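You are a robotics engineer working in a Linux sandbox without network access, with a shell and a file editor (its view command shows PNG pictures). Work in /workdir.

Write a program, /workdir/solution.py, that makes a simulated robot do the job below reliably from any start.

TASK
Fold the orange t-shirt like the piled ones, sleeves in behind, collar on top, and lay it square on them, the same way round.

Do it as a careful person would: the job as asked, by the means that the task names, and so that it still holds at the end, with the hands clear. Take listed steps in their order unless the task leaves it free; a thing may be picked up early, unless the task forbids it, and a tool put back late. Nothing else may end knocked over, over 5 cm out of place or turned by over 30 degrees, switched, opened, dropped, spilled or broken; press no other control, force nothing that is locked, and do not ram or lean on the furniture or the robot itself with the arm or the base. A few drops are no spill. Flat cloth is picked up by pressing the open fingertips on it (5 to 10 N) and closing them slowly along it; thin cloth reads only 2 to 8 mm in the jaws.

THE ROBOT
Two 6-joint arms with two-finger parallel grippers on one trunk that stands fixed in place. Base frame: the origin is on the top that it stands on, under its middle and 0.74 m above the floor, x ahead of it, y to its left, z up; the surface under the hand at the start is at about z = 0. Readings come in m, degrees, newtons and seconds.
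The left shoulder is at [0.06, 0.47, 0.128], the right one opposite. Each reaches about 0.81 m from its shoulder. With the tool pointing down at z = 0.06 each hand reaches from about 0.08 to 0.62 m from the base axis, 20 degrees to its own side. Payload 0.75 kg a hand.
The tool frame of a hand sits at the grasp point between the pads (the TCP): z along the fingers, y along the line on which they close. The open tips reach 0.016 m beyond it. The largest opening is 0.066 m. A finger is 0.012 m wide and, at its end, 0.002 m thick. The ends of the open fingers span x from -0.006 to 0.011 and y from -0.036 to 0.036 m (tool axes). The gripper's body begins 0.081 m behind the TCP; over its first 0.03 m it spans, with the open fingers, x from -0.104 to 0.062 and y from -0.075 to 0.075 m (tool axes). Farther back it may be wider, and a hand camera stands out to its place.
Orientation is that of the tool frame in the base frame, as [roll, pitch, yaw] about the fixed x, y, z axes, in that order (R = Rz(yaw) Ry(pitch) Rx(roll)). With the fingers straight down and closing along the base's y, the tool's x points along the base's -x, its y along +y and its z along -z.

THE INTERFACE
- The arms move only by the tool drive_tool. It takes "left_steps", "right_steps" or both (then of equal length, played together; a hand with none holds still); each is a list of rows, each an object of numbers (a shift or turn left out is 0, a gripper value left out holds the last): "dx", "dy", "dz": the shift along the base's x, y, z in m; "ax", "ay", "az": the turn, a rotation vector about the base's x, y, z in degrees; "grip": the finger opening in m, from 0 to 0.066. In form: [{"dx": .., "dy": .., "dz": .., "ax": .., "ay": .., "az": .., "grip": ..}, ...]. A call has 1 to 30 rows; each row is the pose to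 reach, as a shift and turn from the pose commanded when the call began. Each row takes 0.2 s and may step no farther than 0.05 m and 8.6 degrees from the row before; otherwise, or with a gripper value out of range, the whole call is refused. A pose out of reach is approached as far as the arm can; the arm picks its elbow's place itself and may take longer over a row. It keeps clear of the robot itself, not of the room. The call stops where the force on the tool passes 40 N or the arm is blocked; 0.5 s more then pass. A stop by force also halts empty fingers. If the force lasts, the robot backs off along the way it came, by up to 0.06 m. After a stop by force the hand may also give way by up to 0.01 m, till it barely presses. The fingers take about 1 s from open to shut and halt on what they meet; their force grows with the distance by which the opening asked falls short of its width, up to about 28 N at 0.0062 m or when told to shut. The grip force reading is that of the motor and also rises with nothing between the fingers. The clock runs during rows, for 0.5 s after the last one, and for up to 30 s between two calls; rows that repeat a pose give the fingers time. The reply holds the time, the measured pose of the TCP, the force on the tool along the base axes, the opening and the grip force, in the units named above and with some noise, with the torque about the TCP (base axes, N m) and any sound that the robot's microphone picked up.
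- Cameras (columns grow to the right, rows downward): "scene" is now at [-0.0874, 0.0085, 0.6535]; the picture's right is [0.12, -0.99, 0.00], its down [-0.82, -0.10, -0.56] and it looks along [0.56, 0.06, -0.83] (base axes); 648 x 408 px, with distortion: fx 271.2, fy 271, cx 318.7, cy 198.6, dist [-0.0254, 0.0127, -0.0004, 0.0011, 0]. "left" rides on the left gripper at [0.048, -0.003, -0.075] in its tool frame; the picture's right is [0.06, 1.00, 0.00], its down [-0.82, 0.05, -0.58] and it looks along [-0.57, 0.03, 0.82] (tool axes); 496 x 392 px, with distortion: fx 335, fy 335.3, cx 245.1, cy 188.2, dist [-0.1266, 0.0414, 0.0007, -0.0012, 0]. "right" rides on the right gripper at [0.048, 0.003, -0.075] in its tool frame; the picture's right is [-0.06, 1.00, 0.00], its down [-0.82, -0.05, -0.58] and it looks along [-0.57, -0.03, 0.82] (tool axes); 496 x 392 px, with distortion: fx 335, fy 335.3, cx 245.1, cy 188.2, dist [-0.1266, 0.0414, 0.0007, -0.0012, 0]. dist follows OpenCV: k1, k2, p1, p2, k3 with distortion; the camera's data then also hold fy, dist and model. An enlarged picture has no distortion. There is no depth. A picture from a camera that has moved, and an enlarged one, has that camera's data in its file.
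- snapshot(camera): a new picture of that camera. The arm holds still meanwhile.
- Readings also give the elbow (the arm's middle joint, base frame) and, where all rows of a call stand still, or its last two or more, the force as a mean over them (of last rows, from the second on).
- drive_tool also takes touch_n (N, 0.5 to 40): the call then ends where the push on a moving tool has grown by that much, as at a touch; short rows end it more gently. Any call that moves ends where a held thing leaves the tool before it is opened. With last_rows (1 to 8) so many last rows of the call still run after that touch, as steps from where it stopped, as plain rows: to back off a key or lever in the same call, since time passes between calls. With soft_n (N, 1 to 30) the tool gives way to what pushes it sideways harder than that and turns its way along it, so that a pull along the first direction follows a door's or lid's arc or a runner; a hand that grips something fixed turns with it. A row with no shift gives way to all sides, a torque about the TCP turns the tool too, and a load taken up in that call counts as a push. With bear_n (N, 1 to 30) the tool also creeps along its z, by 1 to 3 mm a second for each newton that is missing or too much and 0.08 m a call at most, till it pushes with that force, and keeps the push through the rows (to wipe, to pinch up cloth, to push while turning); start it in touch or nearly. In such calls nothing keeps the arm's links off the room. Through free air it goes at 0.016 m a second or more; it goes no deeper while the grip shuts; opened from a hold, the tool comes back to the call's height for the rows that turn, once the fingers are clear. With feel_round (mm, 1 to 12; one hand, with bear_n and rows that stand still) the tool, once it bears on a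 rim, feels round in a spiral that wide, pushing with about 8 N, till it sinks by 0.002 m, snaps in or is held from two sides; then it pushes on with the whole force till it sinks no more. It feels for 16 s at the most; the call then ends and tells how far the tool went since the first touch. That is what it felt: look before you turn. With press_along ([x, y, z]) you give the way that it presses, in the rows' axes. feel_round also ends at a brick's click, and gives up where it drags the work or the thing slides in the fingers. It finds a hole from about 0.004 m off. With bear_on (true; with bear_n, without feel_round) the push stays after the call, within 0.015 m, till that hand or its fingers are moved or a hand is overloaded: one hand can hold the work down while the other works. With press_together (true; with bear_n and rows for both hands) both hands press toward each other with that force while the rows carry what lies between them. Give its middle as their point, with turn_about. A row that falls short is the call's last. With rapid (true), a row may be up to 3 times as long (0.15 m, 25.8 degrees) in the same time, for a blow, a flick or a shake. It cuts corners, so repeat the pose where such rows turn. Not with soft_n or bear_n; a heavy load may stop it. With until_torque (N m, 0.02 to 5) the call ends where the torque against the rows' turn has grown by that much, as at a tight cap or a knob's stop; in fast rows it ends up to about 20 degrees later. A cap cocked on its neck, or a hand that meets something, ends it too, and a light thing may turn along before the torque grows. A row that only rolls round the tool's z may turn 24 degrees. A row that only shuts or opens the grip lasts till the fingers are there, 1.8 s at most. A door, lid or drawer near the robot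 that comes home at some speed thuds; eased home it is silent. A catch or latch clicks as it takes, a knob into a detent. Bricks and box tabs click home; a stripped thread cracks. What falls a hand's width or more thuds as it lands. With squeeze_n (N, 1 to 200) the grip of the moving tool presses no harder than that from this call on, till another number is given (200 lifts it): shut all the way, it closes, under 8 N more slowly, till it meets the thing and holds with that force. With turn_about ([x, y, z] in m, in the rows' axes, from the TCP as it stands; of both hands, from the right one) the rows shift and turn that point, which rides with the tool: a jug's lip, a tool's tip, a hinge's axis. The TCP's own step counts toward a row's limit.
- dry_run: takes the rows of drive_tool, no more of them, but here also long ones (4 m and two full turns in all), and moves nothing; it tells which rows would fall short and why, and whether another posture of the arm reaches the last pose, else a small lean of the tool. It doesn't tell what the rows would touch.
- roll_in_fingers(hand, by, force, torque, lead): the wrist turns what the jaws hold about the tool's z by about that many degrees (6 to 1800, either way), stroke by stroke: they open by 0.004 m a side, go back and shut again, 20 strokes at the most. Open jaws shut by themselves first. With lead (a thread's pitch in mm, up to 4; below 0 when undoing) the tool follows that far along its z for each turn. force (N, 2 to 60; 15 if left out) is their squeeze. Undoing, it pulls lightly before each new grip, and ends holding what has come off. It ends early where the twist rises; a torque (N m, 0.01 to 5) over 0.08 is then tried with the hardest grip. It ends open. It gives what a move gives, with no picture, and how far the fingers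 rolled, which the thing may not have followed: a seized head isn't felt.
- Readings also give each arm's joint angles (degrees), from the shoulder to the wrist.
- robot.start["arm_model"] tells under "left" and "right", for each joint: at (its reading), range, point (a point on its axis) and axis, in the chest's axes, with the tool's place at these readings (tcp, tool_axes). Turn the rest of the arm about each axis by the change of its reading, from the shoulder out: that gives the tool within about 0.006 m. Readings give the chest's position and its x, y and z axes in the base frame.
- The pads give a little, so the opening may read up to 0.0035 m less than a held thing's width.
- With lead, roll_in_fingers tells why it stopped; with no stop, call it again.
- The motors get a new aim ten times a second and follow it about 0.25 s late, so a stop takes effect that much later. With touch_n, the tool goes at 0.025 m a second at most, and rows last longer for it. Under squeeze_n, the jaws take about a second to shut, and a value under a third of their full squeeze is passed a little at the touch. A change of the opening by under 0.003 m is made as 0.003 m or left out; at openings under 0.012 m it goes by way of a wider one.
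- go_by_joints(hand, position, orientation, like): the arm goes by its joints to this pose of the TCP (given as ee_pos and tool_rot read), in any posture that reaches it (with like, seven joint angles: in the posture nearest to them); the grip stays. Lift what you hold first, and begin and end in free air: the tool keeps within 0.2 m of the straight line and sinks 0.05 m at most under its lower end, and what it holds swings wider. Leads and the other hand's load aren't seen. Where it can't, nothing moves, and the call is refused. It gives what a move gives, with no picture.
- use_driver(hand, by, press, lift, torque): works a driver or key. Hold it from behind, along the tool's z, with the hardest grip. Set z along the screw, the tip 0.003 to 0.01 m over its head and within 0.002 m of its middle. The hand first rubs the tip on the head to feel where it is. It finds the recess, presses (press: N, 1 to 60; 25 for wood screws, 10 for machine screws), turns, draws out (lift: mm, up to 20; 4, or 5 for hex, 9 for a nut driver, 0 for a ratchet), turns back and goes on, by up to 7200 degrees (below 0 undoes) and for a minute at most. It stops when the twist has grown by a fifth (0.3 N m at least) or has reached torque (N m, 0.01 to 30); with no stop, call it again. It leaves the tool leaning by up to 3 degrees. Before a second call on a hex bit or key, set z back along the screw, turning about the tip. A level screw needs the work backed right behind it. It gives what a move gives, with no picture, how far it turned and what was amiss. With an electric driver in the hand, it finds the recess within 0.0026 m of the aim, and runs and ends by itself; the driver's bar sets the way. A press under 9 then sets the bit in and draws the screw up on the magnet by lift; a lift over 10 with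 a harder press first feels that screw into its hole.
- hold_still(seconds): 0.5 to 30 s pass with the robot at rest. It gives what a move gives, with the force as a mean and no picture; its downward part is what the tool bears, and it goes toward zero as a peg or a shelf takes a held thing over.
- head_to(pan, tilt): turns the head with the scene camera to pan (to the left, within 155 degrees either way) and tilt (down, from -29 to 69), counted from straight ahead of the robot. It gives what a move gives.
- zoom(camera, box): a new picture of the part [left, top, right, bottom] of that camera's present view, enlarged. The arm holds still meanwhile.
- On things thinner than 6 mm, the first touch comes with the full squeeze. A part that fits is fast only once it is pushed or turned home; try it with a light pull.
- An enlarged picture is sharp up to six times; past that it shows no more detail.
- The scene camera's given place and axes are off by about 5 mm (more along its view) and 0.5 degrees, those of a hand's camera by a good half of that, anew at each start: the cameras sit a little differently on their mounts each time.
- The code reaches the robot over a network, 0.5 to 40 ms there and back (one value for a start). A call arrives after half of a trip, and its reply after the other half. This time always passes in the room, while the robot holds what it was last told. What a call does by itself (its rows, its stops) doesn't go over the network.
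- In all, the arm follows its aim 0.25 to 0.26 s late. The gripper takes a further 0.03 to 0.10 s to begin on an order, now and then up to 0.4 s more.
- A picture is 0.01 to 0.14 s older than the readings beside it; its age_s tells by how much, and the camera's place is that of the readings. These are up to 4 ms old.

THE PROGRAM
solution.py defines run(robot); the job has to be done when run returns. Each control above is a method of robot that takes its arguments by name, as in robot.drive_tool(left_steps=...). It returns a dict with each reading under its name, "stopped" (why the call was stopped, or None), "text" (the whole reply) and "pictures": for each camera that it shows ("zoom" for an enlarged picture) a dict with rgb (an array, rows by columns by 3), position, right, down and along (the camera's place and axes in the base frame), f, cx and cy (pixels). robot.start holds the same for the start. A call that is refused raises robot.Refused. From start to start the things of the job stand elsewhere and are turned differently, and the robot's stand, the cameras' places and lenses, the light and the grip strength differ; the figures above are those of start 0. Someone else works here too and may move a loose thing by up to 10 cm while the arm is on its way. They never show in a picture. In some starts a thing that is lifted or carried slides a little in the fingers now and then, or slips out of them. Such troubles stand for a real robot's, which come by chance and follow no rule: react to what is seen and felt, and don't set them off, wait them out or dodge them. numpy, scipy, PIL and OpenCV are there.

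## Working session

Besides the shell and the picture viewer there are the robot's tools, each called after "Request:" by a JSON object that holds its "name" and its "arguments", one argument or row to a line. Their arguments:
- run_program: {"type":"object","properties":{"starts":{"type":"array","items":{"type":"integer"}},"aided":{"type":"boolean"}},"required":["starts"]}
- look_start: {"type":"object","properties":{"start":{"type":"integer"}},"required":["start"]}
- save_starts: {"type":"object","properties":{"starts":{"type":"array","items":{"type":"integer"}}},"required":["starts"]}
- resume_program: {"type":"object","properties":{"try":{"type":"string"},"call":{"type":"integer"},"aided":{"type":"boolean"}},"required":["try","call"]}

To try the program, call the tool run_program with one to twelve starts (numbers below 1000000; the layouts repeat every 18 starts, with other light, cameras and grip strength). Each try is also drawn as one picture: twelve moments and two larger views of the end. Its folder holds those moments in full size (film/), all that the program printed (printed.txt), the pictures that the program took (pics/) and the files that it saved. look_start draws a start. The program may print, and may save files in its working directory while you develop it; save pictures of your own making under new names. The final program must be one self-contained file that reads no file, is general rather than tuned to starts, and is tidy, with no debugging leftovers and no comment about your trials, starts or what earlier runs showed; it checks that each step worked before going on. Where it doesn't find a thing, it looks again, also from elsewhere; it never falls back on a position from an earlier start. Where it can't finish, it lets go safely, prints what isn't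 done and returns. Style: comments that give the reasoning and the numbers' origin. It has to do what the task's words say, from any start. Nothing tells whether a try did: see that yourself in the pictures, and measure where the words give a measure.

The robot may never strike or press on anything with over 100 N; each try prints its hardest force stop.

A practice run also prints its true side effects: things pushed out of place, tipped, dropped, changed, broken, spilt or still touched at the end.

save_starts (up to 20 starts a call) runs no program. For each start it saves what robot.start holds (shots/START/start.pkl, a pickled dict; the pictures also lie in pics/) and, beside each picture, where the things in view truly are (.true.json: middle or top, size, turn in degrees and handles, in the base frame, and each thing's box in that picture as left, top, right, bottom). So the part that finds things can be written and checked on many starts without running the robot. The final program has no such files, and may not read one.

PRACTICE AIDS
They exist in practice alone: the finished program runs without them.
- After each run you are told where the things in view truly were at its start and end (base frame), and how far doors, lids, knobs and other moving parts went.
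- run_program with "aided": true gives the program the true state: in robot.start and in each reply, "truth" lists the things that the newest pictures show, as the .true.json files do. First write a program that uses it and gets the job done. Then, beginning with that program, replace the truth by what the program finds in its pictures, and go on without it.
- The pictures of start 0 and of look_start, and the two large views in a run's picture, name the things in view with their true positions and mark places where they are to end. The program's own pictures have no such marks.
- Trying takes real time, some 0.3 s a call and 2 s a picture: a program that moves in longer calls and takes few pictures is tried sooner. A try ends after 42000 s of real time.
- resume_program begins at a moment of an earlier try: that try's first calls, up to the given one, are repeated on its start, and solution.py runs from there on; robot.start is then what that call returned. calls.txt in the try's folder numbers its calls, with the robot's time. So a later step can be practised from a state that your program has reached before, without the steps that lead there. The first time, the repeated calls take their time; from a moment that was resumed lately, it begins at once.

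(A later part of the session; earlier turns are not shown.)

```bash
            sides.append(sign * (PILE_SIDE + np.median(found[:, 1])) if len(found) >= 4 else None)
        across = np.arange(-0.15, 0.151, 0.004)
        head = 0.15 + np.array([plan.edge(pile.world((0.15, y)), pile.x, 0.06, 0.06) for y in across], float)
        collar = find_collar(across, np.nan_to_num(head, nan=0.09))[::-1] if np.isfinite(head).mean() > 0.6 else None
        return *sides, collar

    def unmoved(self):
        """Just before a touch: has cloth appeared beside the thing last measured, where the table was bare?"""
        before, mask = self.sight
        distance = ndimage.distance_transform_edt(~mask) * before.step
        bare = before.seen & (ndimage.distance_transform_edt(~before.cloth) * before.step > 0.008) & (distance < 0.1)
        new = ndimage.binary_opening(Plan(self.scene(), before.z).cloth & bare, iterations=1)
        # That area is a shift of 0.012 of the shortest side, less the 0.008 left for noise.
        if new.sum() * before.step ** 2 > 0.0012:
            raise Again('something was moved while the arm was on its way')

    # ------------------------------------------------------------ handling

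    def park(self, hands=HANDS):
        """Hands up and over their own shoulders, out of the scene camera's view of the table."""
        arms = self.arms
        rise = {h: arms.pose(h, at(arms.tip(h), max(arms.tip(h)[2], 0.12)), arms.rot(h), (1, 1)) for h in hands}
        # From close to the robot the straight way would graze the arm's own foot.
        short = 0.21 - min(rise[h][0][0] for h in hands)
        out = {h: arms.pose(h, at(arms.tip(h) + (short, 0, 0), max(arms.tip(h)[2], 0.12)), rise[h][1], (1, 1)) for h in hands}
        away = {h: (np.array([0.24, 0.56 if h == 'left' else -0.56, 0.3]), pointing(0)) for h in hands}
        arms.follow([rise, out, away] if short > 0.01 else [rise, away], speed=0.24)

    def bear(self, hands, force, rows=5):
        """Creep down until the fingers press with about that force."""
        arms = self.arms
        for _ in range(3):
            arms.still(hands, [{}] * rows, bear_n=force, press_along=PRESS_DOWN)
            if all(0.5 * force < arms.push(h) < force + 6 for h in hands):
                return
            rows = 3

    def slide(self, now, goal, spots, top=0.012, spread=0.0):
        """Press on the cloth at spots (in now) and slide it over the smooth table to goal, drawing the hands apart by spread."""
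        arms = self.arms
        poses = lambda z: {h: arms.pose(h, at(now.world(spots[h]), z), pointing(now.angle), (1, 1)) for h in spots}
        arms.follow([poses(top + 0.045)], speed=0.24, grip=0.012)
        self.unmoved()
        arms.follow([poses(top - 0.002)])
        self.bear(spots, 3, 6)
        held = {h: now.local(arms.tip(h)) for h in spots}
        apart = {h: spread / 2 * unit(azimuth(held[h] - np.mean(list(held.values()), 0))) for h in spots}
        path = []
        for f in (0.25, 0.5, 0.75, 1):
            frame = now.toward(goal, f)
            places = {h: at(frame.world(held[h] + min(1, 2 * f) * apart[h]), arms.tip(h)[2]) for h in spots}
            path.append({h: arms.pose(h, places[h], pointing(frame.angle), (1, 1)) for h in spots})
        arms.follow(path, speed=0.15, bear_n=3, press_along=PRESS_DOWN)
        self.park()

    @staticmethod
    def viewing(xy, z, rot):
        """Where the fingertips stand, at height z, for the hand's camera to have xy between them in its picture."""
        eye, ray = rot.apply([0.048, 0, -0.075 - TIP]), rot.apply([-0.45, 0, 0.89])
        ahead = (eye - ray * (z + eye[2]) / ray[2])[:2]
        return at(xy - ahead * min(1.0, 0.05 / max(np.linalg.norm(ahead), 1e-6)), z)

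    def aim(self, grips, opening, check):
        """Find each grip's edge with the hand's own camera, from two heights; returns the places and turns for the fingertips.

        The hand truly points some degrees off its reading. That makes the edge seem to shift between the two pictures, taken 0.1 apart
        along the fingers, and so the shift tells the tilt to take out.
        """
        arms = self.arms
        centre = lambda g: g.point + (opening / 2 - g.deep) * g.out
        # The edge is sought 0.03 or more from a corner, which may be rounded; a corner farther off has to be in the picture too.
        probe = lambda g: g.point - (0.0 if g.end is None else max(0.0, 0.03 - g.margin) * g.end)
        middle = lambda g: centre(g) + (0.0 if g.end is None else 0.6 * max(0.0, g.margin - 0.03) * g.end)
        rot = {h: arms.touching(h, centre(g), leaned(g.wish, g.tilt, azimuth(-g.out))) for h, g in grips.items()}
        view = lambda h: self.viewing(middle(grips[h]), 0.04, rot[h])
        arms.follow([{h: arms.pose(h, view(h) - 0.1 * rot[h].apply(UP), rot[h], (1, 1)) for h in grips}], speed=0.24, grip=0.066)
        if check:
            self.unmoved()
        far = {}
        for h, g in grips.items():
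            plan = self.close_up(h, g.point)
            if g.end is not None:
                along = plan.edge(g.point - g.inset * g.out, g.end, 0.08 - g.margin, 0.06 + g.margin, dark=g.dark)
                if along is not None and abs(along - g.margin) > 0.012:
                    g.point = g.point + (along - g.margin) * g.end
            far[h] = plan.edge(probe(g), g.out, 0.065, 0.06)
            g.point = g.point + (far[h] or 0.0) * g.out
        arms.follow([{h: arms.pose(h, view(h), rot[h], (1, 1)) for h in grips}], speed=0.24)
        poses = {}
        for h, g in grips.items():
            plan = self.close_up(h, g.point)
            near = plan.edge(probe(g), g.out, 0.035, 0.04)
            if near is None and far[h] is None:
                raise Again('the edge of the cloth is not where it was seen')
            slope = 0.0 if None in (near, far[h]) else float(np.clip(-near / 0.1, -0.12, 0.12))
            g.point = g.point + (near or 0.0) * g.out
            if g.end is not None:
                along = plan.edge(g.point - (g.deep - 0.008) * g.out, g.end, 0.04 - g.margin, 0.04 + g.margin, dark=g.dark)
                if along is not None:
                    g.point = g.point + (along - g.margin) * g.end
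            # The same tilt shifts the fingers once more over the 0.036 that they still have to go down.
            poses[h] = (centre(g) - 0.036 * slope * g.out, leaned(rot[h], np.degrees(slope), azimuth(g.out)))
        return poses

    def off_corner(self, hand, grip, opening):
        """The shift that fingers resting beside a corner still lack.

        A leaning hand's camera looks so flatly at the table that each millimetre by which the hand's height is misread moves the
        corner by two. The touch tells that height, so the last picture is read again with it.
        """
        finger = self.arms.pos(hand) + self.arms.rot(hand).apply(CORNER)
        plan = Plan(self.view[hand], finger[2] + 0.003, finger[:2] - 0.14, finger[:2] + 0.14, 0.001)
        along = plan.edge(finger[:2] - 0.012 * grip.out, grip.end, 0.04, 0.07)
        shift = (0.0 if along is None else along - grip.margin) * grip.end
        across = plan.edge(finger[:2] + shift - 0.005 * grip.end, grip.out, 0.02, 0.03)
        return shift + (0.0 if across is None else across + opening / 2 - grip.deep) * grip.out

    def touch_down(self, grips, poses, opening):
        arms = self.arms
        down = lambda z: [{h: tcp(at(xy, z + opening / 2 * np.radians(grips[h].tilt)), rot) for h, (xy, rot) in poses.items()}]
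        arms.follow(down(0.03), speed=0.1, grip=opening)
        arms.follow(down(0.003), speed=0.1)
        self.bear(grips, PINCH_FORCE, 4)
        for h in (h for h in grips if grips[h].exact):
            for _ in range(2):
                shift = self.off_corner(h, grips[h], opening)
                if np.linalg.norm(shift) < 0.005:
                    break
                tip, rot = arms.tip(h) + at(shift, 0), poses[h][1]
                arms.follow([arms.shifted([h], 0.05 * UP)], speed=0.15)
                arms.follow([{h: tcp(tip + 0.02 * UP, rot)}], speed=0.1)
                arms.follow([{h: tcp(tip, rot)}], speed=0.1)
                self.bear([h], PINCH_FORCE, 4)

    def grasp(self, grips, check=True):
        arms = self.arms
        # After a miss: first a deeper bite, then less tilt, then more.
        for deeper, steeper in ((0, 0), (0.006, 0), (0, -3), (0.004, 6)):
            for g in grips.values():
                g.deep, g.tilt = g.deep + deeper, g.tilt + steeper
            # The outer finger lands 0.014 clear of the edge.
            opening = max(g.deep for g in grips.values()) + 0.014
            self.touch_down(grips, self.aim(grips, opening, check), opening)
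            before, check = {h: arms.tip(h) for h in grips}, False
            if arms.still(grips, [{'grip': 0.0}], bear_n=PINCH_FORCE, press_along=PRESS_DOWN):
                arms.still(grips, [{'grip': 0.0}])
            grips = {h: g for h, g in grips.items() if arms.width(h) < EMPTY}
            if not grips:
                return
            for h, g in grips.items():
                # A hand that was drawn off the cloth as it shut stood on its outer finger alone.
                if (arms.tip(h) - before[h])[:2] @ g.out > 0.15 * opening:
                    g.tilt -= 5
            arms.follow([arms.shifted(grips, 0.05 * UP)])
        raise Again('the fingers do not get hold of the cloth')

    def carry(self, path, speed=0.2):
        arms = self.arms
        # A stop with the cloth still in the fingers is passing: the last stop is made for once more.
        for stops in (path, path[-1:]):
            stopped = arms.follow(stops, speed=speed)
            if any(arms.width(h) < EMPTY for h in path[0]):
                raise Again('the cloth slipped out of the fingers')
            if not stopped:
                return
        raise Again(stopped)

    def release(self, sweep=None):
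        """Let go. With sweep, the half-open fingers first leave toward the cloth's edge, which strokes the bite out flat."""
        arms = self.arms
        arms.still(HANDS, [{'grip': 0.035 if sweep is None else 0.02}])
        if sweep is None:
            back = {h: arms.tip(h) - arms.rot(h).apply(0.05 * UP) + 0.02 * UP for h in HANDS}
            arms.follow([{h: arms.pose(h, back[h], arms.rot(h), (1, 1)) for h in HANDS}], grip=0.035)
        else:
            arms.follow([arms.shifted(HANDS, sweep)], speed=0.1)
            arms.follow([arms.shifted(HANDS, 0.06 * UP)], grip=0.035)
        self.park()

    def let_go(self):
        """Set down whatever is held and take the hands away."""
        arms = self.arms
        lower = {h: arms.pose(h, at(arms.tip(h), min(arms.tip(h)[2], 0.1)), arms.rot(h), (1, 1))
                 for h in HANDS if EMPTY < arms.width(h) < 0.011}
        if lower:
            arms.follow([lower], speed=0.15)
        self.release()

    # ------------------------------------------------------------ moving the pile

    def shove(self, length, bend):
        """Push the pile along one arc with the open fingers flat against its side; returns where it should be then."""
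        arms, way = self.arms, np.sign(length)
        start = (*self.pile.origin, self.pile.angle)
        pile = lambda travel: Frame(arc(start, travel, bend)[:2], arc(start, travel, bend)[2])
        stretch = lambda hand, xy: np.linalg.norm(xy - arms.shoulder[hand][:2])
        # The soft arm trails its aim by the 0.006.
        beside = lambda travel, lever, gap: pile(travel).world((lever, -way * (PILE_SIDE - 0.006 + gap)))
        # Friction under the pile asks for a lever of about its mean radius squared for each unit of bend. The push is steady as long
        # as that point lies between the fingertips, which leaves 0.02 to spare where the reach is short.
        lever = 0.018 * bend - 0.005
        if stretch('right', beside(0, lever, 0.04)) > 0.56:
            lever -= 0.015
        # A hand that leans out to reach would hang its body on the pile, so there the left one pushes first, fingertips leading.
        hand = 'left' if way < 0 and stretch('right', beside(0, lever, 0.04)) > 0.58 else 'right'
        travel = length
        while hand == 'left' and stretch(hand, beside(travel, lever, 0)) > 0.68 and abs(travel) > 0.04:
            travel -= way * 0.01

        def pose(travel, gap, z):
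            yaw = pile(travel).angle + way * 90 - self.veer[way]
            return {hand: arms.pose(hand, at(beside(travel, lever, gap), z), leaned(pointing(yaw), 10, yaw), (3, 1))}

        arms.follow([pose(0, 0.04, 0.14)], speed=0.24, grip=0.066)
        self.unmoved()
        for gap in (0.04, 0.07, 0.1):
            arms.follow([pose(0, gap, 0.1), pose(0, gap, 0.006)], speed=0.2, grip=0.066)
            self.bear([hand], 4)
            # On the table the fingertips read under 0.012; higher, they stand on something.
            if arms.tip(hand)[2] < 0.014:
                break
            arms.follow([arms.shifted([hand], 0.08 * UP)])
        else:
            raise Again('there is no room beside the pile')
        z = arms.tip(hand)[2]
        if hand == 'right':
            arms.follow([pose(f * travel, 0, z) for f in np.linspace(0, 1, 6)], speed=0.1, bear_n=4, press_along=PRESS_DOWN)
        else:
            # Fingers that lean this far would dig into the table, so they hover. The soft joints swallow 0.02 of the first lift.
            arms.follow([arms.shifted([hand], 0.028 * UP)], speed=0.1)
            for part in np.linspace(0, travel, 2 + int(abs(travel) / 0.04)):
                arms.follow([pose(part, 0, z + 0.007)], speed=0.1)
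        self.pile = pile(travel)
        arms.follow([arms.shifted([hand], at(-gap * way * self.pile.y, up)) for gap, up in ((0.025, 0.012), (0.035, 0.13))])
        self.park([hand])
        return self.pile

    def move_pile(self, miss, at_worst=1.0):
        """Push the pile until miss is under 1; after six pushes, under at_worst will do."""
        pile = self.find_pile()
        for pushes in range(10):
            if miss(*pile.origin, pile.angle) < (1.0 if pushes < 6 else at_worst):
                return
            length, bend = plan_push(pile, miss, self.arms.shoulder['right'])
            expected = self.shove(length, bend)
            self.home = self.home or pile
            pile = self.find_pile()
            if abs(length) > 0.1:
                self.veer[np.sign(length)] += 0.6 * np.clip(wrap(pile.angle - expected.angle), -5, 5)
        raise Failed('the pile does not go where it is pushed')

    # ------------------------------------------------------------ the steps

    def make_room(self):
        """Bring the loose shirt to where both hands reach its right end, and the pile out of the way of its hem."""
        self.find_pile()
        goal = Frame((0.30, 0.02), -19)
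        for distance, angle in ((0.015, 4), (0.04, 9), (0.05, 12)):
            loose = self.loose_shirt()
            if loose.near(goal, distance, angle):
                break
            # Both spots lie where all three panels overlap.
            self.slide(loose, goal, {'left': (0.037, 0.38), 'right': (0.035, 0.019)})
        # The hem will lie at y = -0.31, and the gripper that holds it reaches 0.05 farther.
        if self.pile.world(PILED)[:, 1].max() > -0.365:
            self.move_pile(around(Frame((self.pile.origin[0], -0.56), self.pile.angle), 0.045, 20))

    def take_side(self):
        """Take the loose shirt by its right side: the left hand at the cuff's upper corner, the right one at the hem's corner."""
        arms = self.arms
        loose = self.loose_shirt()
        # The sleeve's upper edge leaves the shoulder at -59 degrees and is 0.19 long. The sleeve's lower part is doubled under it,
        # so only a shallow bite near the cuff, where the sleeve is 0.04 wide, is sure to miss that part.
        sleeve = Frame(loose.origin, loose.angle - 59)
        self.grasp({'left': Grip(sleeve.world((0.175, 0)), -sleeve.y, pointing(sleeve.angle), sleeve.x,
                                 margin=0.015, deep=0.023, tilt=1.0, inset=0.02, exact=True)})
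        # Lifting the sleeve bares the hem's corner, the last but one of LOOSE.
        lying = arms.shifted(['left'], 0.01 * UP)
        self.carry([arms.shifted(['left'], [0, 0.02, 0.06]), {'left': arms.pose('left', at(loose.world((0, 0.125)), 0.23), pointing(-70))}])
        hem = Frame(loose.world((0.045, -0.094)), loose.angle - 6)
        try:
            self.grasp({'right': Grip(hem.origin, -hem.y, pointing(hem.angle), hem.x)}, False)
        except Again:
            self.park(['right'])
            arms.follow([lying])
            raise

    def shorten_sleeve(self):
        """Held at the cuff, the shoulder would hang in a pleat. So the sleeve is spread on bare table and taken again at half length."""
        arms = self.arms

        def tips(x, z, yaw, slack=0.0):
            """With the hem's corner 0.08 higher than the cuff and 0.505 from it, the sleeve's upper edge hangs straight down."""
            return {'left': arms.pose('left', np.array([x, 0.22 * (1 - slack), z]), pointing(yaw), (1, 5)),
                    'right': arms.pose('right', np.array([max(x, 0.21), -0.285 * (1 - slack), z + 0.08 - 0.8 * slack]), pointing(-90), (1, 5))}

        # Up and out opens the three panels; down and back lays the sleeve out behind the hand.
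        self.carry([arms.shifted(HANDS, 0.05 * UP), tips(0.335, 0.32, -90, 0.17), tips(0.43, 0.41, -90), tips(0.54, 0.46, -90)])
        self.carry([tips(0.49, 0.33, -100), tips(0.24, 0.07, -150), tips(0.18, 0.02, -165)])
        # The upper edge now runs away from the robot, 9 degrees to the left.
        line = Frame(arms.tip('left'), 9)
        arms.still(['left'], [{'grip': 0.035}])
        arms.follow([arms.shifted(['left'], 0.07 * UP)])
        arms.follow([{'left': arms.pose('left', at(line.world((0.12, 0)), 0.16), pointing(-171))}], grip=0.066)
        plan = self.close_up('left', line.world((0.08, 0)))
        found = plan.trace(np.arange(0.04, 0.121, 0.01), lambda t: line.world((t, 0)), line.y, 0.06, 0.11)
        if len(found) < 4:
            raise Failed('the sleeve does not lie spread')
        slope, offset = fit_line(*found.T)
        edge = Frame(line.world((0, offset)), line.angle + np.degrees(np.arctan(slope)))
        # The first grip was 0.168 from the shoulder.
        self.grasp({'left': Grip(edge.world((0.168 - SLEEVE_GRIP, 0)), edge.y, pointing(edge.angle + 180))}, False)

    def first_side(self):
        """Hang the shirt by its right side, lay it out on its front and fold the held side in over its back."""
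        arms = self.arms
        self.take_side()
        self.shorten_sleeve()

        def tips(left, right, yaw=-90, lean=0.0):
            """Hands at those (x, z). The left one's fingertips lead toward the robot by lean, which keeps the sleeve from curling."""
            wish = {'left': leaned(pointing(yaw), lean, 180), 'right': pointing(-90)}
            return {h: arms.pose(h, np.array([x, y[h], z]), wish[h], (1, 5)) for h, (x, z) in zip(HANDS, (left, right))}

        # A shoulder that swings behind the hanging shirt lands twisted. Then it is hung again, tauter and with the hem's corner higher.
        for again in range(3):
            # With the side level and taut, the grip on the sleeve is 0.556 along from the hem's corner and 0.047 above it.
            y, up = {'left': 0.266 + 0.005 * again, 'right': -0.29}, 0.047 - 0.02 * again
            # At this height the lower sleeve just clears the table.
            top = min(0.63, 0.66 - up)
            level = lambda x, z: tips((x, z + up), (x, z))
            self.carry([arms.shifted(HANDS, 0.05 * UP), tips((0.31, 0.2), (0.29, 0.22), -90 if again else -125), level(0.39, 0.38),
                        level(0.485, top - 0.03), level(0.578, top)])
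            # Down and back at 45 degrees lays the hanging cloth out, up to the fold line at x = 0.13; then the flap goes up and over.
            self.carry([tips((0.535, 0.5 + up), (0.543, 0.5)), tips((0.19, 0.23 + up / 2), (0.221, 0.203)), tips((0.08, 0.17), (0.145, 0.135))])
            self.carry([tips((0.06, 0.13), (0.133, 0.088)), tips((0.14, 0.1), (0.179, 0.054), lean=15),
                        tips((0.2, 0.038), (0.193, 0.024), lean=30)])
            plan = Plan(self.scene(), 0.008)
            shoulder = near_shoulder(plan)
            if shoulder and shoulder[1] < 0.011:
                break
        # The flap is stopped short, as it can be drawn farther but not pushed back. A fold moves by half of what the hand does.
        beside, across = TOP_WIDTH / 2 - COLLAR_HALF, (SHIRT_WIDTH + HEM_WIDTH) / 2
        width = width_line(plan, Frame((0.13, 0), 0), 0.0, across, np.arange(0.0, -0.29, -0.02))
        left = 0.2 + (0.07 if shoulder is None else np.clip(2 * (shoulder[0] - beside), 0, 0.12))
        right = 0.193 + (0.02 if width is None else np.clip(2 * (np.polyval(width, y['right']) - across), 0, 0.06))
        # The hands come down only at the end, or they would push the back along into a pleat.
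        self.carry([tips((left, 0.038), (right, 0.024), lean=30), tips((left, 0.02), (right, 0.018), lean=30)], 0.12)
        self.release()

    def smooth(self):
        """Draw out a ridge across the shirt, which shows as missing length."""
        arms = self.arms
        shape = self.half_folded()
        for rounds in range(3):
            missing, frame, (x, y) = SHIRT_LENGTH - shape.length, shape.frame, shape.collar
            if missing < 0.014 + 0.004 * rounds or missing > 0.13:
                break
            if missing < 0.055 - 0.03 * rounds:
                self.slide(frame, frame, {'left': (x + 0.04, y - 0.05), 'right': (x + 0.02, shape.foot + 0.05)}, 0.006, missing + 0.02)
            else:
                # A pleat this deep would lie under the pressing finger, so the shirt is drawn by its edges, beside the collar and at the hem.
                way = {'left': frame.y, 'right': -frame.y}
                places = {'left': (x + 0.1, y - 0.02), 'right': (x + 0.06, shape.foot)}
                self.grasp({h: Grip(frame.world(places[h]), way[h], pointing(frame.angle), deep=0.022) for h in HANDS})
                pulled = {h: arms.tip(h) + at((missing / 2 + 0.008) * way[h], 0.025) for h in HANDS}
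                self.carry([{h: arms.pose(h, pulled[h], pointing(frame.angle)) for h in HANDS}], 0.1)
                self.release()
            shape = self.half_folded()
        # Quite flat, it covers 0.26 square metres at this stage.
        if shape.length < SHIRT_LENGTH - 0.05 or shape.area < 0.235:
            raise Failed('the shirt does not lie flat')

    def second_side(self):
        """Fold the far side in, held by the sleeve's upper edge and the hem's corner."""
        arms, top, hem = self.arms, 'left', 'right'
        shape = self.half_folded()
        if shape.width(shape.foot + 0.05) < 0.34:
            raise Failed('the far side does not lie spread')
        # The shoulder is 0.214 from the centre line, so 0.285 is half way along the sleeve, whose edge faces about 59 degrees off x.
        frame = shape.frame
        x, _, head = shape.profile(0)
        station = min(shape.collar[0] + 0.285, x[-1] - 0.022)
        near = np.abs(x - station + 0.01) < 0.025
        edge = np.polyfit(x[near], head[near], 1)
        out = frame.angle + np.clip(90 + np.degrees(np.arctan(edge[0])), 45, 65)
        yaws = {top: out - 90, hem: frame.angle + 90}
        self.grasp({top: Grip(frame.world((station, np.polyval(edge, station))), unit(out), pointing(yaws[top])),
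                    hem: Grip(shape.edge_point(1, shape.corner(1) + 0.018), shape.outward(1), pointing(yaws[hem]), -frame.y)})
        # At the shoulder the width aimed at gives way by half to keeping the collar in the middle.
        y = shape.collar[1] - 0.04
        aim = {top: (shape.collar[0] - shape.side(-1, y)) / 2 + 0.75 * TOP_WIDTH, hem: HEM_WIDTH}
        ends = frame.world([(shape.side(-1, y) + aim[top], y), (shape.side(-1, shape.foot) + aim[hem], shape.foot)])
        line = Frame(ends[0], azimuth(ends[0] - ends[1]) - 90)
        held = {h: line.local(arms.tip(h)) for h in HANDS}
        # Folding mirrors the sleeve's slanting edge in the fold line, and its hand turns half of that way along. The slack sleeve
        # takes a little more pull than the mirror image asks for, the taut hem a little less.
        turn, lean, pull = {top: wrap(line.angle - out), hem: 0.0}, {top: 30, hem: 0}, {top: 1.05, hem: 0.87}
        more = dict.fromkeys(HANDS, 0.0)

        def tips(across, up, part, low=0.018):
            """Hands at those shares of their flap's width from the fold line and above the table, part of the way through their turn."""
            poses = {}
            for h in HANDS:
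                place = line.world((across * held[h][0] * (pull[h] if across < 0 else 1) - more[h], held[h][1]))
                wish = leaned(pointing(yaws[h] + part * turn[h]), lean[h] * max(0.0, 2 * part - 1), line.angle)
                poses[h] = arms.pose(h, at(place, low + up * held[h][0]), wish, (1, 1))
            return poses

        # The arc stays inside the flap's reach, so that the shirt is not dragged along.
        self.carry([tips(0.95, 0.15, 0.05), tips(0.55, 0.55, 0.25), tips(0, 0.8, 0.5), tips(-0.35, 0.45, 0.75), tips(-0.6, 0.15, 1)])
        # As on the first side, the flap is stopped short and measured. The fold's loop spreads 0.004 when let go.
        width = width_line(Plan(self.scene(), 0.008), line, -0.27, 0.0, np.arange(-0.06, -0.62, -0.03))
        for h, y in ((top, -0.06), (hem, -0.6)):
            excess = 0.15 * held[h][0] if width is None else np.polyval(width, y) + 0.004 - aim[h]
            more[h] = float(np.clip(2 * excess, 0, 0.6 * held[h][0]))
        self.carry([tips(-0.6, 0.12, 1), tips(-0.6, 0, 1, 0.022)], 0.12)
        self.release()

    def line_up(self):
        """Slide the strip to the left, until both hands reach its hem, and draw it to its full length."""
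        goal = Frame((0.305, -0.035), -4)
        for distance, angle in ((0.02, 4), (0.045, 8), (0.06, 10)):
            shape = self.shape(90)
            if shape.width(0) > TOP_WIDTH + 0.05:
                raise Failed('the sides are not folded in')
            now = Frame(shape.frame.world(((shape.side(1, shape.foot) + shape.side(-1, shape.foot)) / 2, shape.foot)), shape.frame.angle)
            if now.near(goal, distance, angle):
                return
            spread = float(np.clip(SHIRT_LENGTH - shape.length, 0.005, 0.03))
            self.slide(now, goal, {'left': (0, shape.length - 0.12), 'right': (0, 0.05)}, 0.012, spread)

    def halve(self):
        """Fold the hem up to just below the shoulders."""
        arms = self.arms
        shape = self.shape(86)
        if shape.length < 0.58:
            raise Failed('the shirt does not lie at full length')
        along, wish = shape.frame.y, pointing(shape.frame.angle)
        self.grasp({h: Grip(shape.on_foot(sign, 0.022), -along, wish, shape.outward(sign), margin=0.022, tilt=9)
                    for h, sign in zip(HANDS, (-1, 1))})
        frame = Frame((arms.tip('left') + arms.tip('right')) / 2, azimuth(along))
        # The hands keep their places along the strip as they took them, since squaring them up by their readings would skew the hem.
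        ahead, side = ({h: frame.local(arms.tip(h))[k] for h in HANDS} for k in (0, 1))
        tips = lambda x, z, stiff=(1, 3): {h: arms.pose(h, at(frame.world((x + ahead[h], side[h])), z), wish, stiff) for h in HANDS}
        # Lifting the hem 0.44 up and over to y = -0.22 tows the collar back into the right hand's reach, 0.39 behind the hands.
        back = -0.22 - frame.origin[1]
        self.carry([tips(-0.01, 0.05), tips(0.6 * back, 0.22), tips(back, 0.44)])
        picture, guess = self.scene(), back + 0.389
        collar = collar_line(Plan(picture, 0.006), frame, guess, np.arange(-0.12, 0.121, 0.015), 0.1) or guess
        # The towed end strays sideways, so the frame is turned about the hands to point at it. Its folded sides are 0.03 thick.
        plan = Plan(picture, 0.015)
        sides = [[plan.edge(frame.world((collar - below, sign * 0.135)), sign * frame.y, 0.07, 0.07) for sign in (1, -1)]
                 for below in np.arange(0.055, 0.12, 0.01)]
        strays = [(near - far) / 2 for near, far in sides if None not in (near, far)]
        turned = frame.angle + np.degrees(np.median(strays or [0.0]) / (collar - 0.06 - back))
        frame = Frame(frame.world((back, 0)) - back * unit(turned), turned)
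        # The left hand leads a little, as slack on the near side would stand open at the fold.
        lead = {'left': 0.003, 'right': -0.003}
        ahead = {h: ahead[h] + lead[h] for h in HANDS}
        # Fingers 0.056 below the collar's tips hide the hem behind the shoulders and leave the packet as long as the pile.
        goal = collar - 0.056
        self.carry([tips(goal - 0.33, 0.33), tips(goal - 0.16, 0.19, (1, 2)), tips(goal - 0.04, 0.06, (1, 1))])
        # Each hand ends by the shoulder that its own camera sees, which lays the hem parallel to the shoulders.
        for h in HANDS:
            plan = self.close_up(h, frame.world((collar, side[h])))
            seen = collar_line(plan, frame, collar, side[h] + np.sign(side[h]) * np.arange(-0.06, 0.011, 0.01), 0.04)
            if seen is not None:
                ahead[h] = seen - collar + lead[h]
        self.carry([tips(goal, 0.024, (1, 1))], 0.1)
        self.release(at(0.03 * along, 0.01))

    def aside(self):
        """Slide the packet to the left, to leave the middle to the pile. The right hand still reaches its folded end there."""
        goal = Frame((0.305, 0.262), 13)
        for distance, angle in ((0.02, 4), (0.04, 9), (0.05, 12)):
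            frame = self.packet(95).frame
            if frame.near(goal, distance, angle):
                return
            self.slide(frame, goal, {'left': (0.06, 0.095), 'right': (-0.06, -0.12)}, 0.018)

    def fetch(self):
        self.move_pile(in_reach_of_both, 1.5)

    def place(self):
        """Lift the packet by its folded end and lay it over onto the pile, collar first, which turns its front up."""
        arms, sign = self.arms, {'left': 1, 'right': -1}
        self.find_pile()
        pile, shape, grips = self.top_shirt, self.packet(103), {}
        # Bites 0.05 from the sides hold the flaps shut. The grippers' long sides then face each other, so the hands lean apart;
        # turned askew, both do so nearer to their shoulders. The packet's sides lie in the hands' shade.
        askew = 10
        for h, apart in zip(HANDS, (18, 24)):
            yaw = shape.frame.angle + 90 + sign[h] * 90 + askew
            grips[h] = Grip(shape.on_foot(sign[h], 0.05), -shape.frame.y, leaned(pointing(yaw), apart, yaw), shape.outward(sign[h]),
                            margin=0.05, deep=FOOT_GRIP, tilt=12, inset=0.025, dark=SHADE)
        self.grasp(grips)
        start = Frame((arms.tip('left') + arms.tip('right')) / 2, shape.frame.angle)
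        span = np.linalg.norm(arms.tip('left') - arms.tip('right'))
        lean = {h: np.degrees(np.arcsin(-sign[h] * arms.rot(h).apply(UP)[:2] @ start.x)) for h in HANDS}
        hang = shape.length - FOOT_GRIP

        def tips(where, y, z, tilt=0.0, part=1.0):
            """Hands across a Frame, tilted about the fold. As the packet rises they part by 0.01 and lean out to keep it spread."""
            poses = {}
            for h in HANDS:
                inward = where.angle + 90 + sign[h] * 90
                wish = leaned(leaned(pointing(inward), lean[h] + part * 12, inward), tilt, where.angle - 90)
                position, rot = arms.pose(h, at(where.world((sign[h] * (span + part * 0.01) / 2, y)), z), wish)
                poses[h] = position, rot * Rotation.from_euler('z', -askew, degrees=True)
            return poses

        high = hang + PILE_TOP + 0.035
        self.carry([tips(start, 0.01, 0.06, 0, 0), tips(start, 0.035, 0.17, 0, 0.3), tips(start, 0.05, 0.28, 0, 0.6), tips(start, 0.05, high)])
        # The arm hides too much of the pile now for a fine measure, but not for seeing that it has been moved.
        before = self.pile
        if not self.find_pile().near(before, 0.02, 6):
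            pile = self.top_shirt
        self.pile_top = PILE_FULL
        # The packet is swung in from the left and trails, so it is aimed a little to the right. Laying it again loosens the flaps,
        # so that is done only where it lands so far off that an edge may miss the 0.025 allowed.
        hanging, sideways = Frame(start.world((0, 0.05)), start.angle), -0.007
        for allowed in (0.015, 0.02, np.inf):
            # The bite takes up 0.014 of its depth. A miss, measured 0.22 from the hands, is partly a shift and partly a turn.
            end = Frame(pile.world((PILE_FOOT + FOOT_GRIP - 0.014, 0.6 * sideways)), pile.angle + 90 + np.degrees(0.4 * sideways / 0.22))
            # The collar is set down 0.025 too far out, so that the last of the laying draws the shirt taut.
            first = Frame(end.world((0, -hang - 0.025)), end.angle)
            self.carry([tips(hanging.toward(first, f), 0, high) for f in (0.25, 0.5, 0.75, 1)], 0.15)
            over = lambda x, z: tips(end, -x, PILE_TOP + z, 16)
            down = [over(hang + 0.015, hang + 0.005), over(0.83 * hang, 0.9 * hang), over(0.52 * hang, 0.63 * hang),
                    over(0.2 * hang, 0.31 * hang), over(0.035, 0.06)]
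            self.carry(down, 0.12)
            self.carry([over(-self.beyond_foot(pile), 0.018)], 0.1)
            # Where the shirt falls short of a side the pile shows instead, so the outline moves by less than the shirt does.
            left, right, _ = self.on_pile(pile)
            miss = 0.0 if None in (left, right) else 0.6 * (left + right) + 0.002
            if abs(miss) < allowed:
                break
            # Merely hanging it again takes out part of the miss.
            self.carry([*down[::-1], tips(first, 0, high)], 0.12)
            hanging, sideways = first, float(np.clip(sideways - 0.7 * miss, -0.03, 0.03))
        self.release(at(-0.035 * pile.x, 0.006))
        left, right, collar = self.on_pile(pile)
        if len(known([left, right, collar])) < 3:
            raise Failed('it cannot be made out there')
        if np.abs([left - PILE_SIDE, right + PILE_SIDE, collar[0] - PILE_TIPS, collar[1] - (left + right) / 2]).max() > 0.025:
            raise Failed('its sides or its collar are more than 0.025 m off')

    def beyond_foot(self, pile):
        """How much farther out the hands' own cameras see the pile's foot, which takes out the errors of the arms' readings."""
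        found = []
        for h, sign in zip(HANDS, (1, -1)):
            plan = self.close_up(h, pile.world((PILE_FOOT, sign * 0.11)), 0.03)
            foot = plan.trace(np.arange(0.07, 0.125, 0.01), lambda y: pile.world((PILE_FOOT, sign * y)), -pile.x, 0.03, 0.035)
            found.append(np.median(foot[:, 1]) if len(foot) else None)
        return np.mean(known(found) or [0.0])

    def restore(self):
        """Push the pile back to where it stood: well within the 0.05 and 30 degrees allowed."""
        if self.home:
            self.move_pile(around(self.home, 0.026, 14), 1.6)

    def attempt(self, step):
        for tries_left in (2, 1, 0):
            try:
                return step()
            except Again as why:
                if not tries_left:
                    raise
                print(f'Beginning {step.__name__} again: {why}.')
                self.let_go()

    def achieve(self, aim, *steps):
        """Take the steps in turn; where one fails, let go and say so."""
        try:
            for step in steps:
                self.attempt(step)
        # A shirt too crumpled to measure leaves the fits without data, which numpy reports with these errors.
        except (Failed, self.robot.Refused, ValueError, IndexError, TypeError) as why:
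            print(f'Not done: {aim}; {why}.')
            self.let_go()
        else:
            print(f'Done: {aim}.')


def run(robot):
    job = Job(robot)
    job.park()
    job.achieve('fold the shirt and lay it square on the pile', job.make_room, job.first_side, job.smooth, job.second_side,
                job.line_up, job.halve, job.aside, job.fetch, job.place)
    job.achieve('leave the pile in its place', job.restore)
EOF
cat dev/part1.py dev/part2.py dev/part3.py > dev/final.py; python -m pyflakes dev/final.py 2>&1 | head; awk 'length>140' dev/final.py; wc -l dev/final.py; grep -h "^Shape" runs/020_*/log.txt | awk '{print $(NF)}' | sort -n | tail -50 | tr '\n' ' '
```

```text
python3.13: No module named pyflakes
                    'right': arms.pose('right', np.array([max(x, 0.21), -0.285 * (1 - slack), z + 0.08 - 0.8 * slack]), pointing(-90), (1, 5))}
            self.carry([tips((0.535, 0.5 + up), (0.543, 0.5)), tips((0.19, 0.23 + up / 2), (0.221, 0.203)), tips((0.08, 0.17), (0.145, 0.135))])
                # A pleat this deep would lie under the pressing finger, so the shirt is drawn by its edges, beside the collar and at the hem.
        self.carry([tips(start, 0.01, 0.06, 0, 0), tips(start, 0.035, 0.17, 0, 0.3), tips(start, 0.05, 0.28, 0, 0.6), tips(start, 0.05, high)])
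1177 dev/final.py
0.182 0.182 0.183 0.183 0.183 0.183 0.183 0.184 0.184 0.186 0.186 0.186 0.186 0.186 0.187 0.187 0.188 0.188 0.189 0.250 0.251 0.252 0.253 0.253 0.253 0.258 0.258 0.258 0.258 0.258 0.258 0.259 0.264 0.264 0.264 0.264 0.265 0.265 0.266 0.266 0.267 0.267 0.272 0.272 0.272 0.273 0.273 0.273 0.279 0.279 
```

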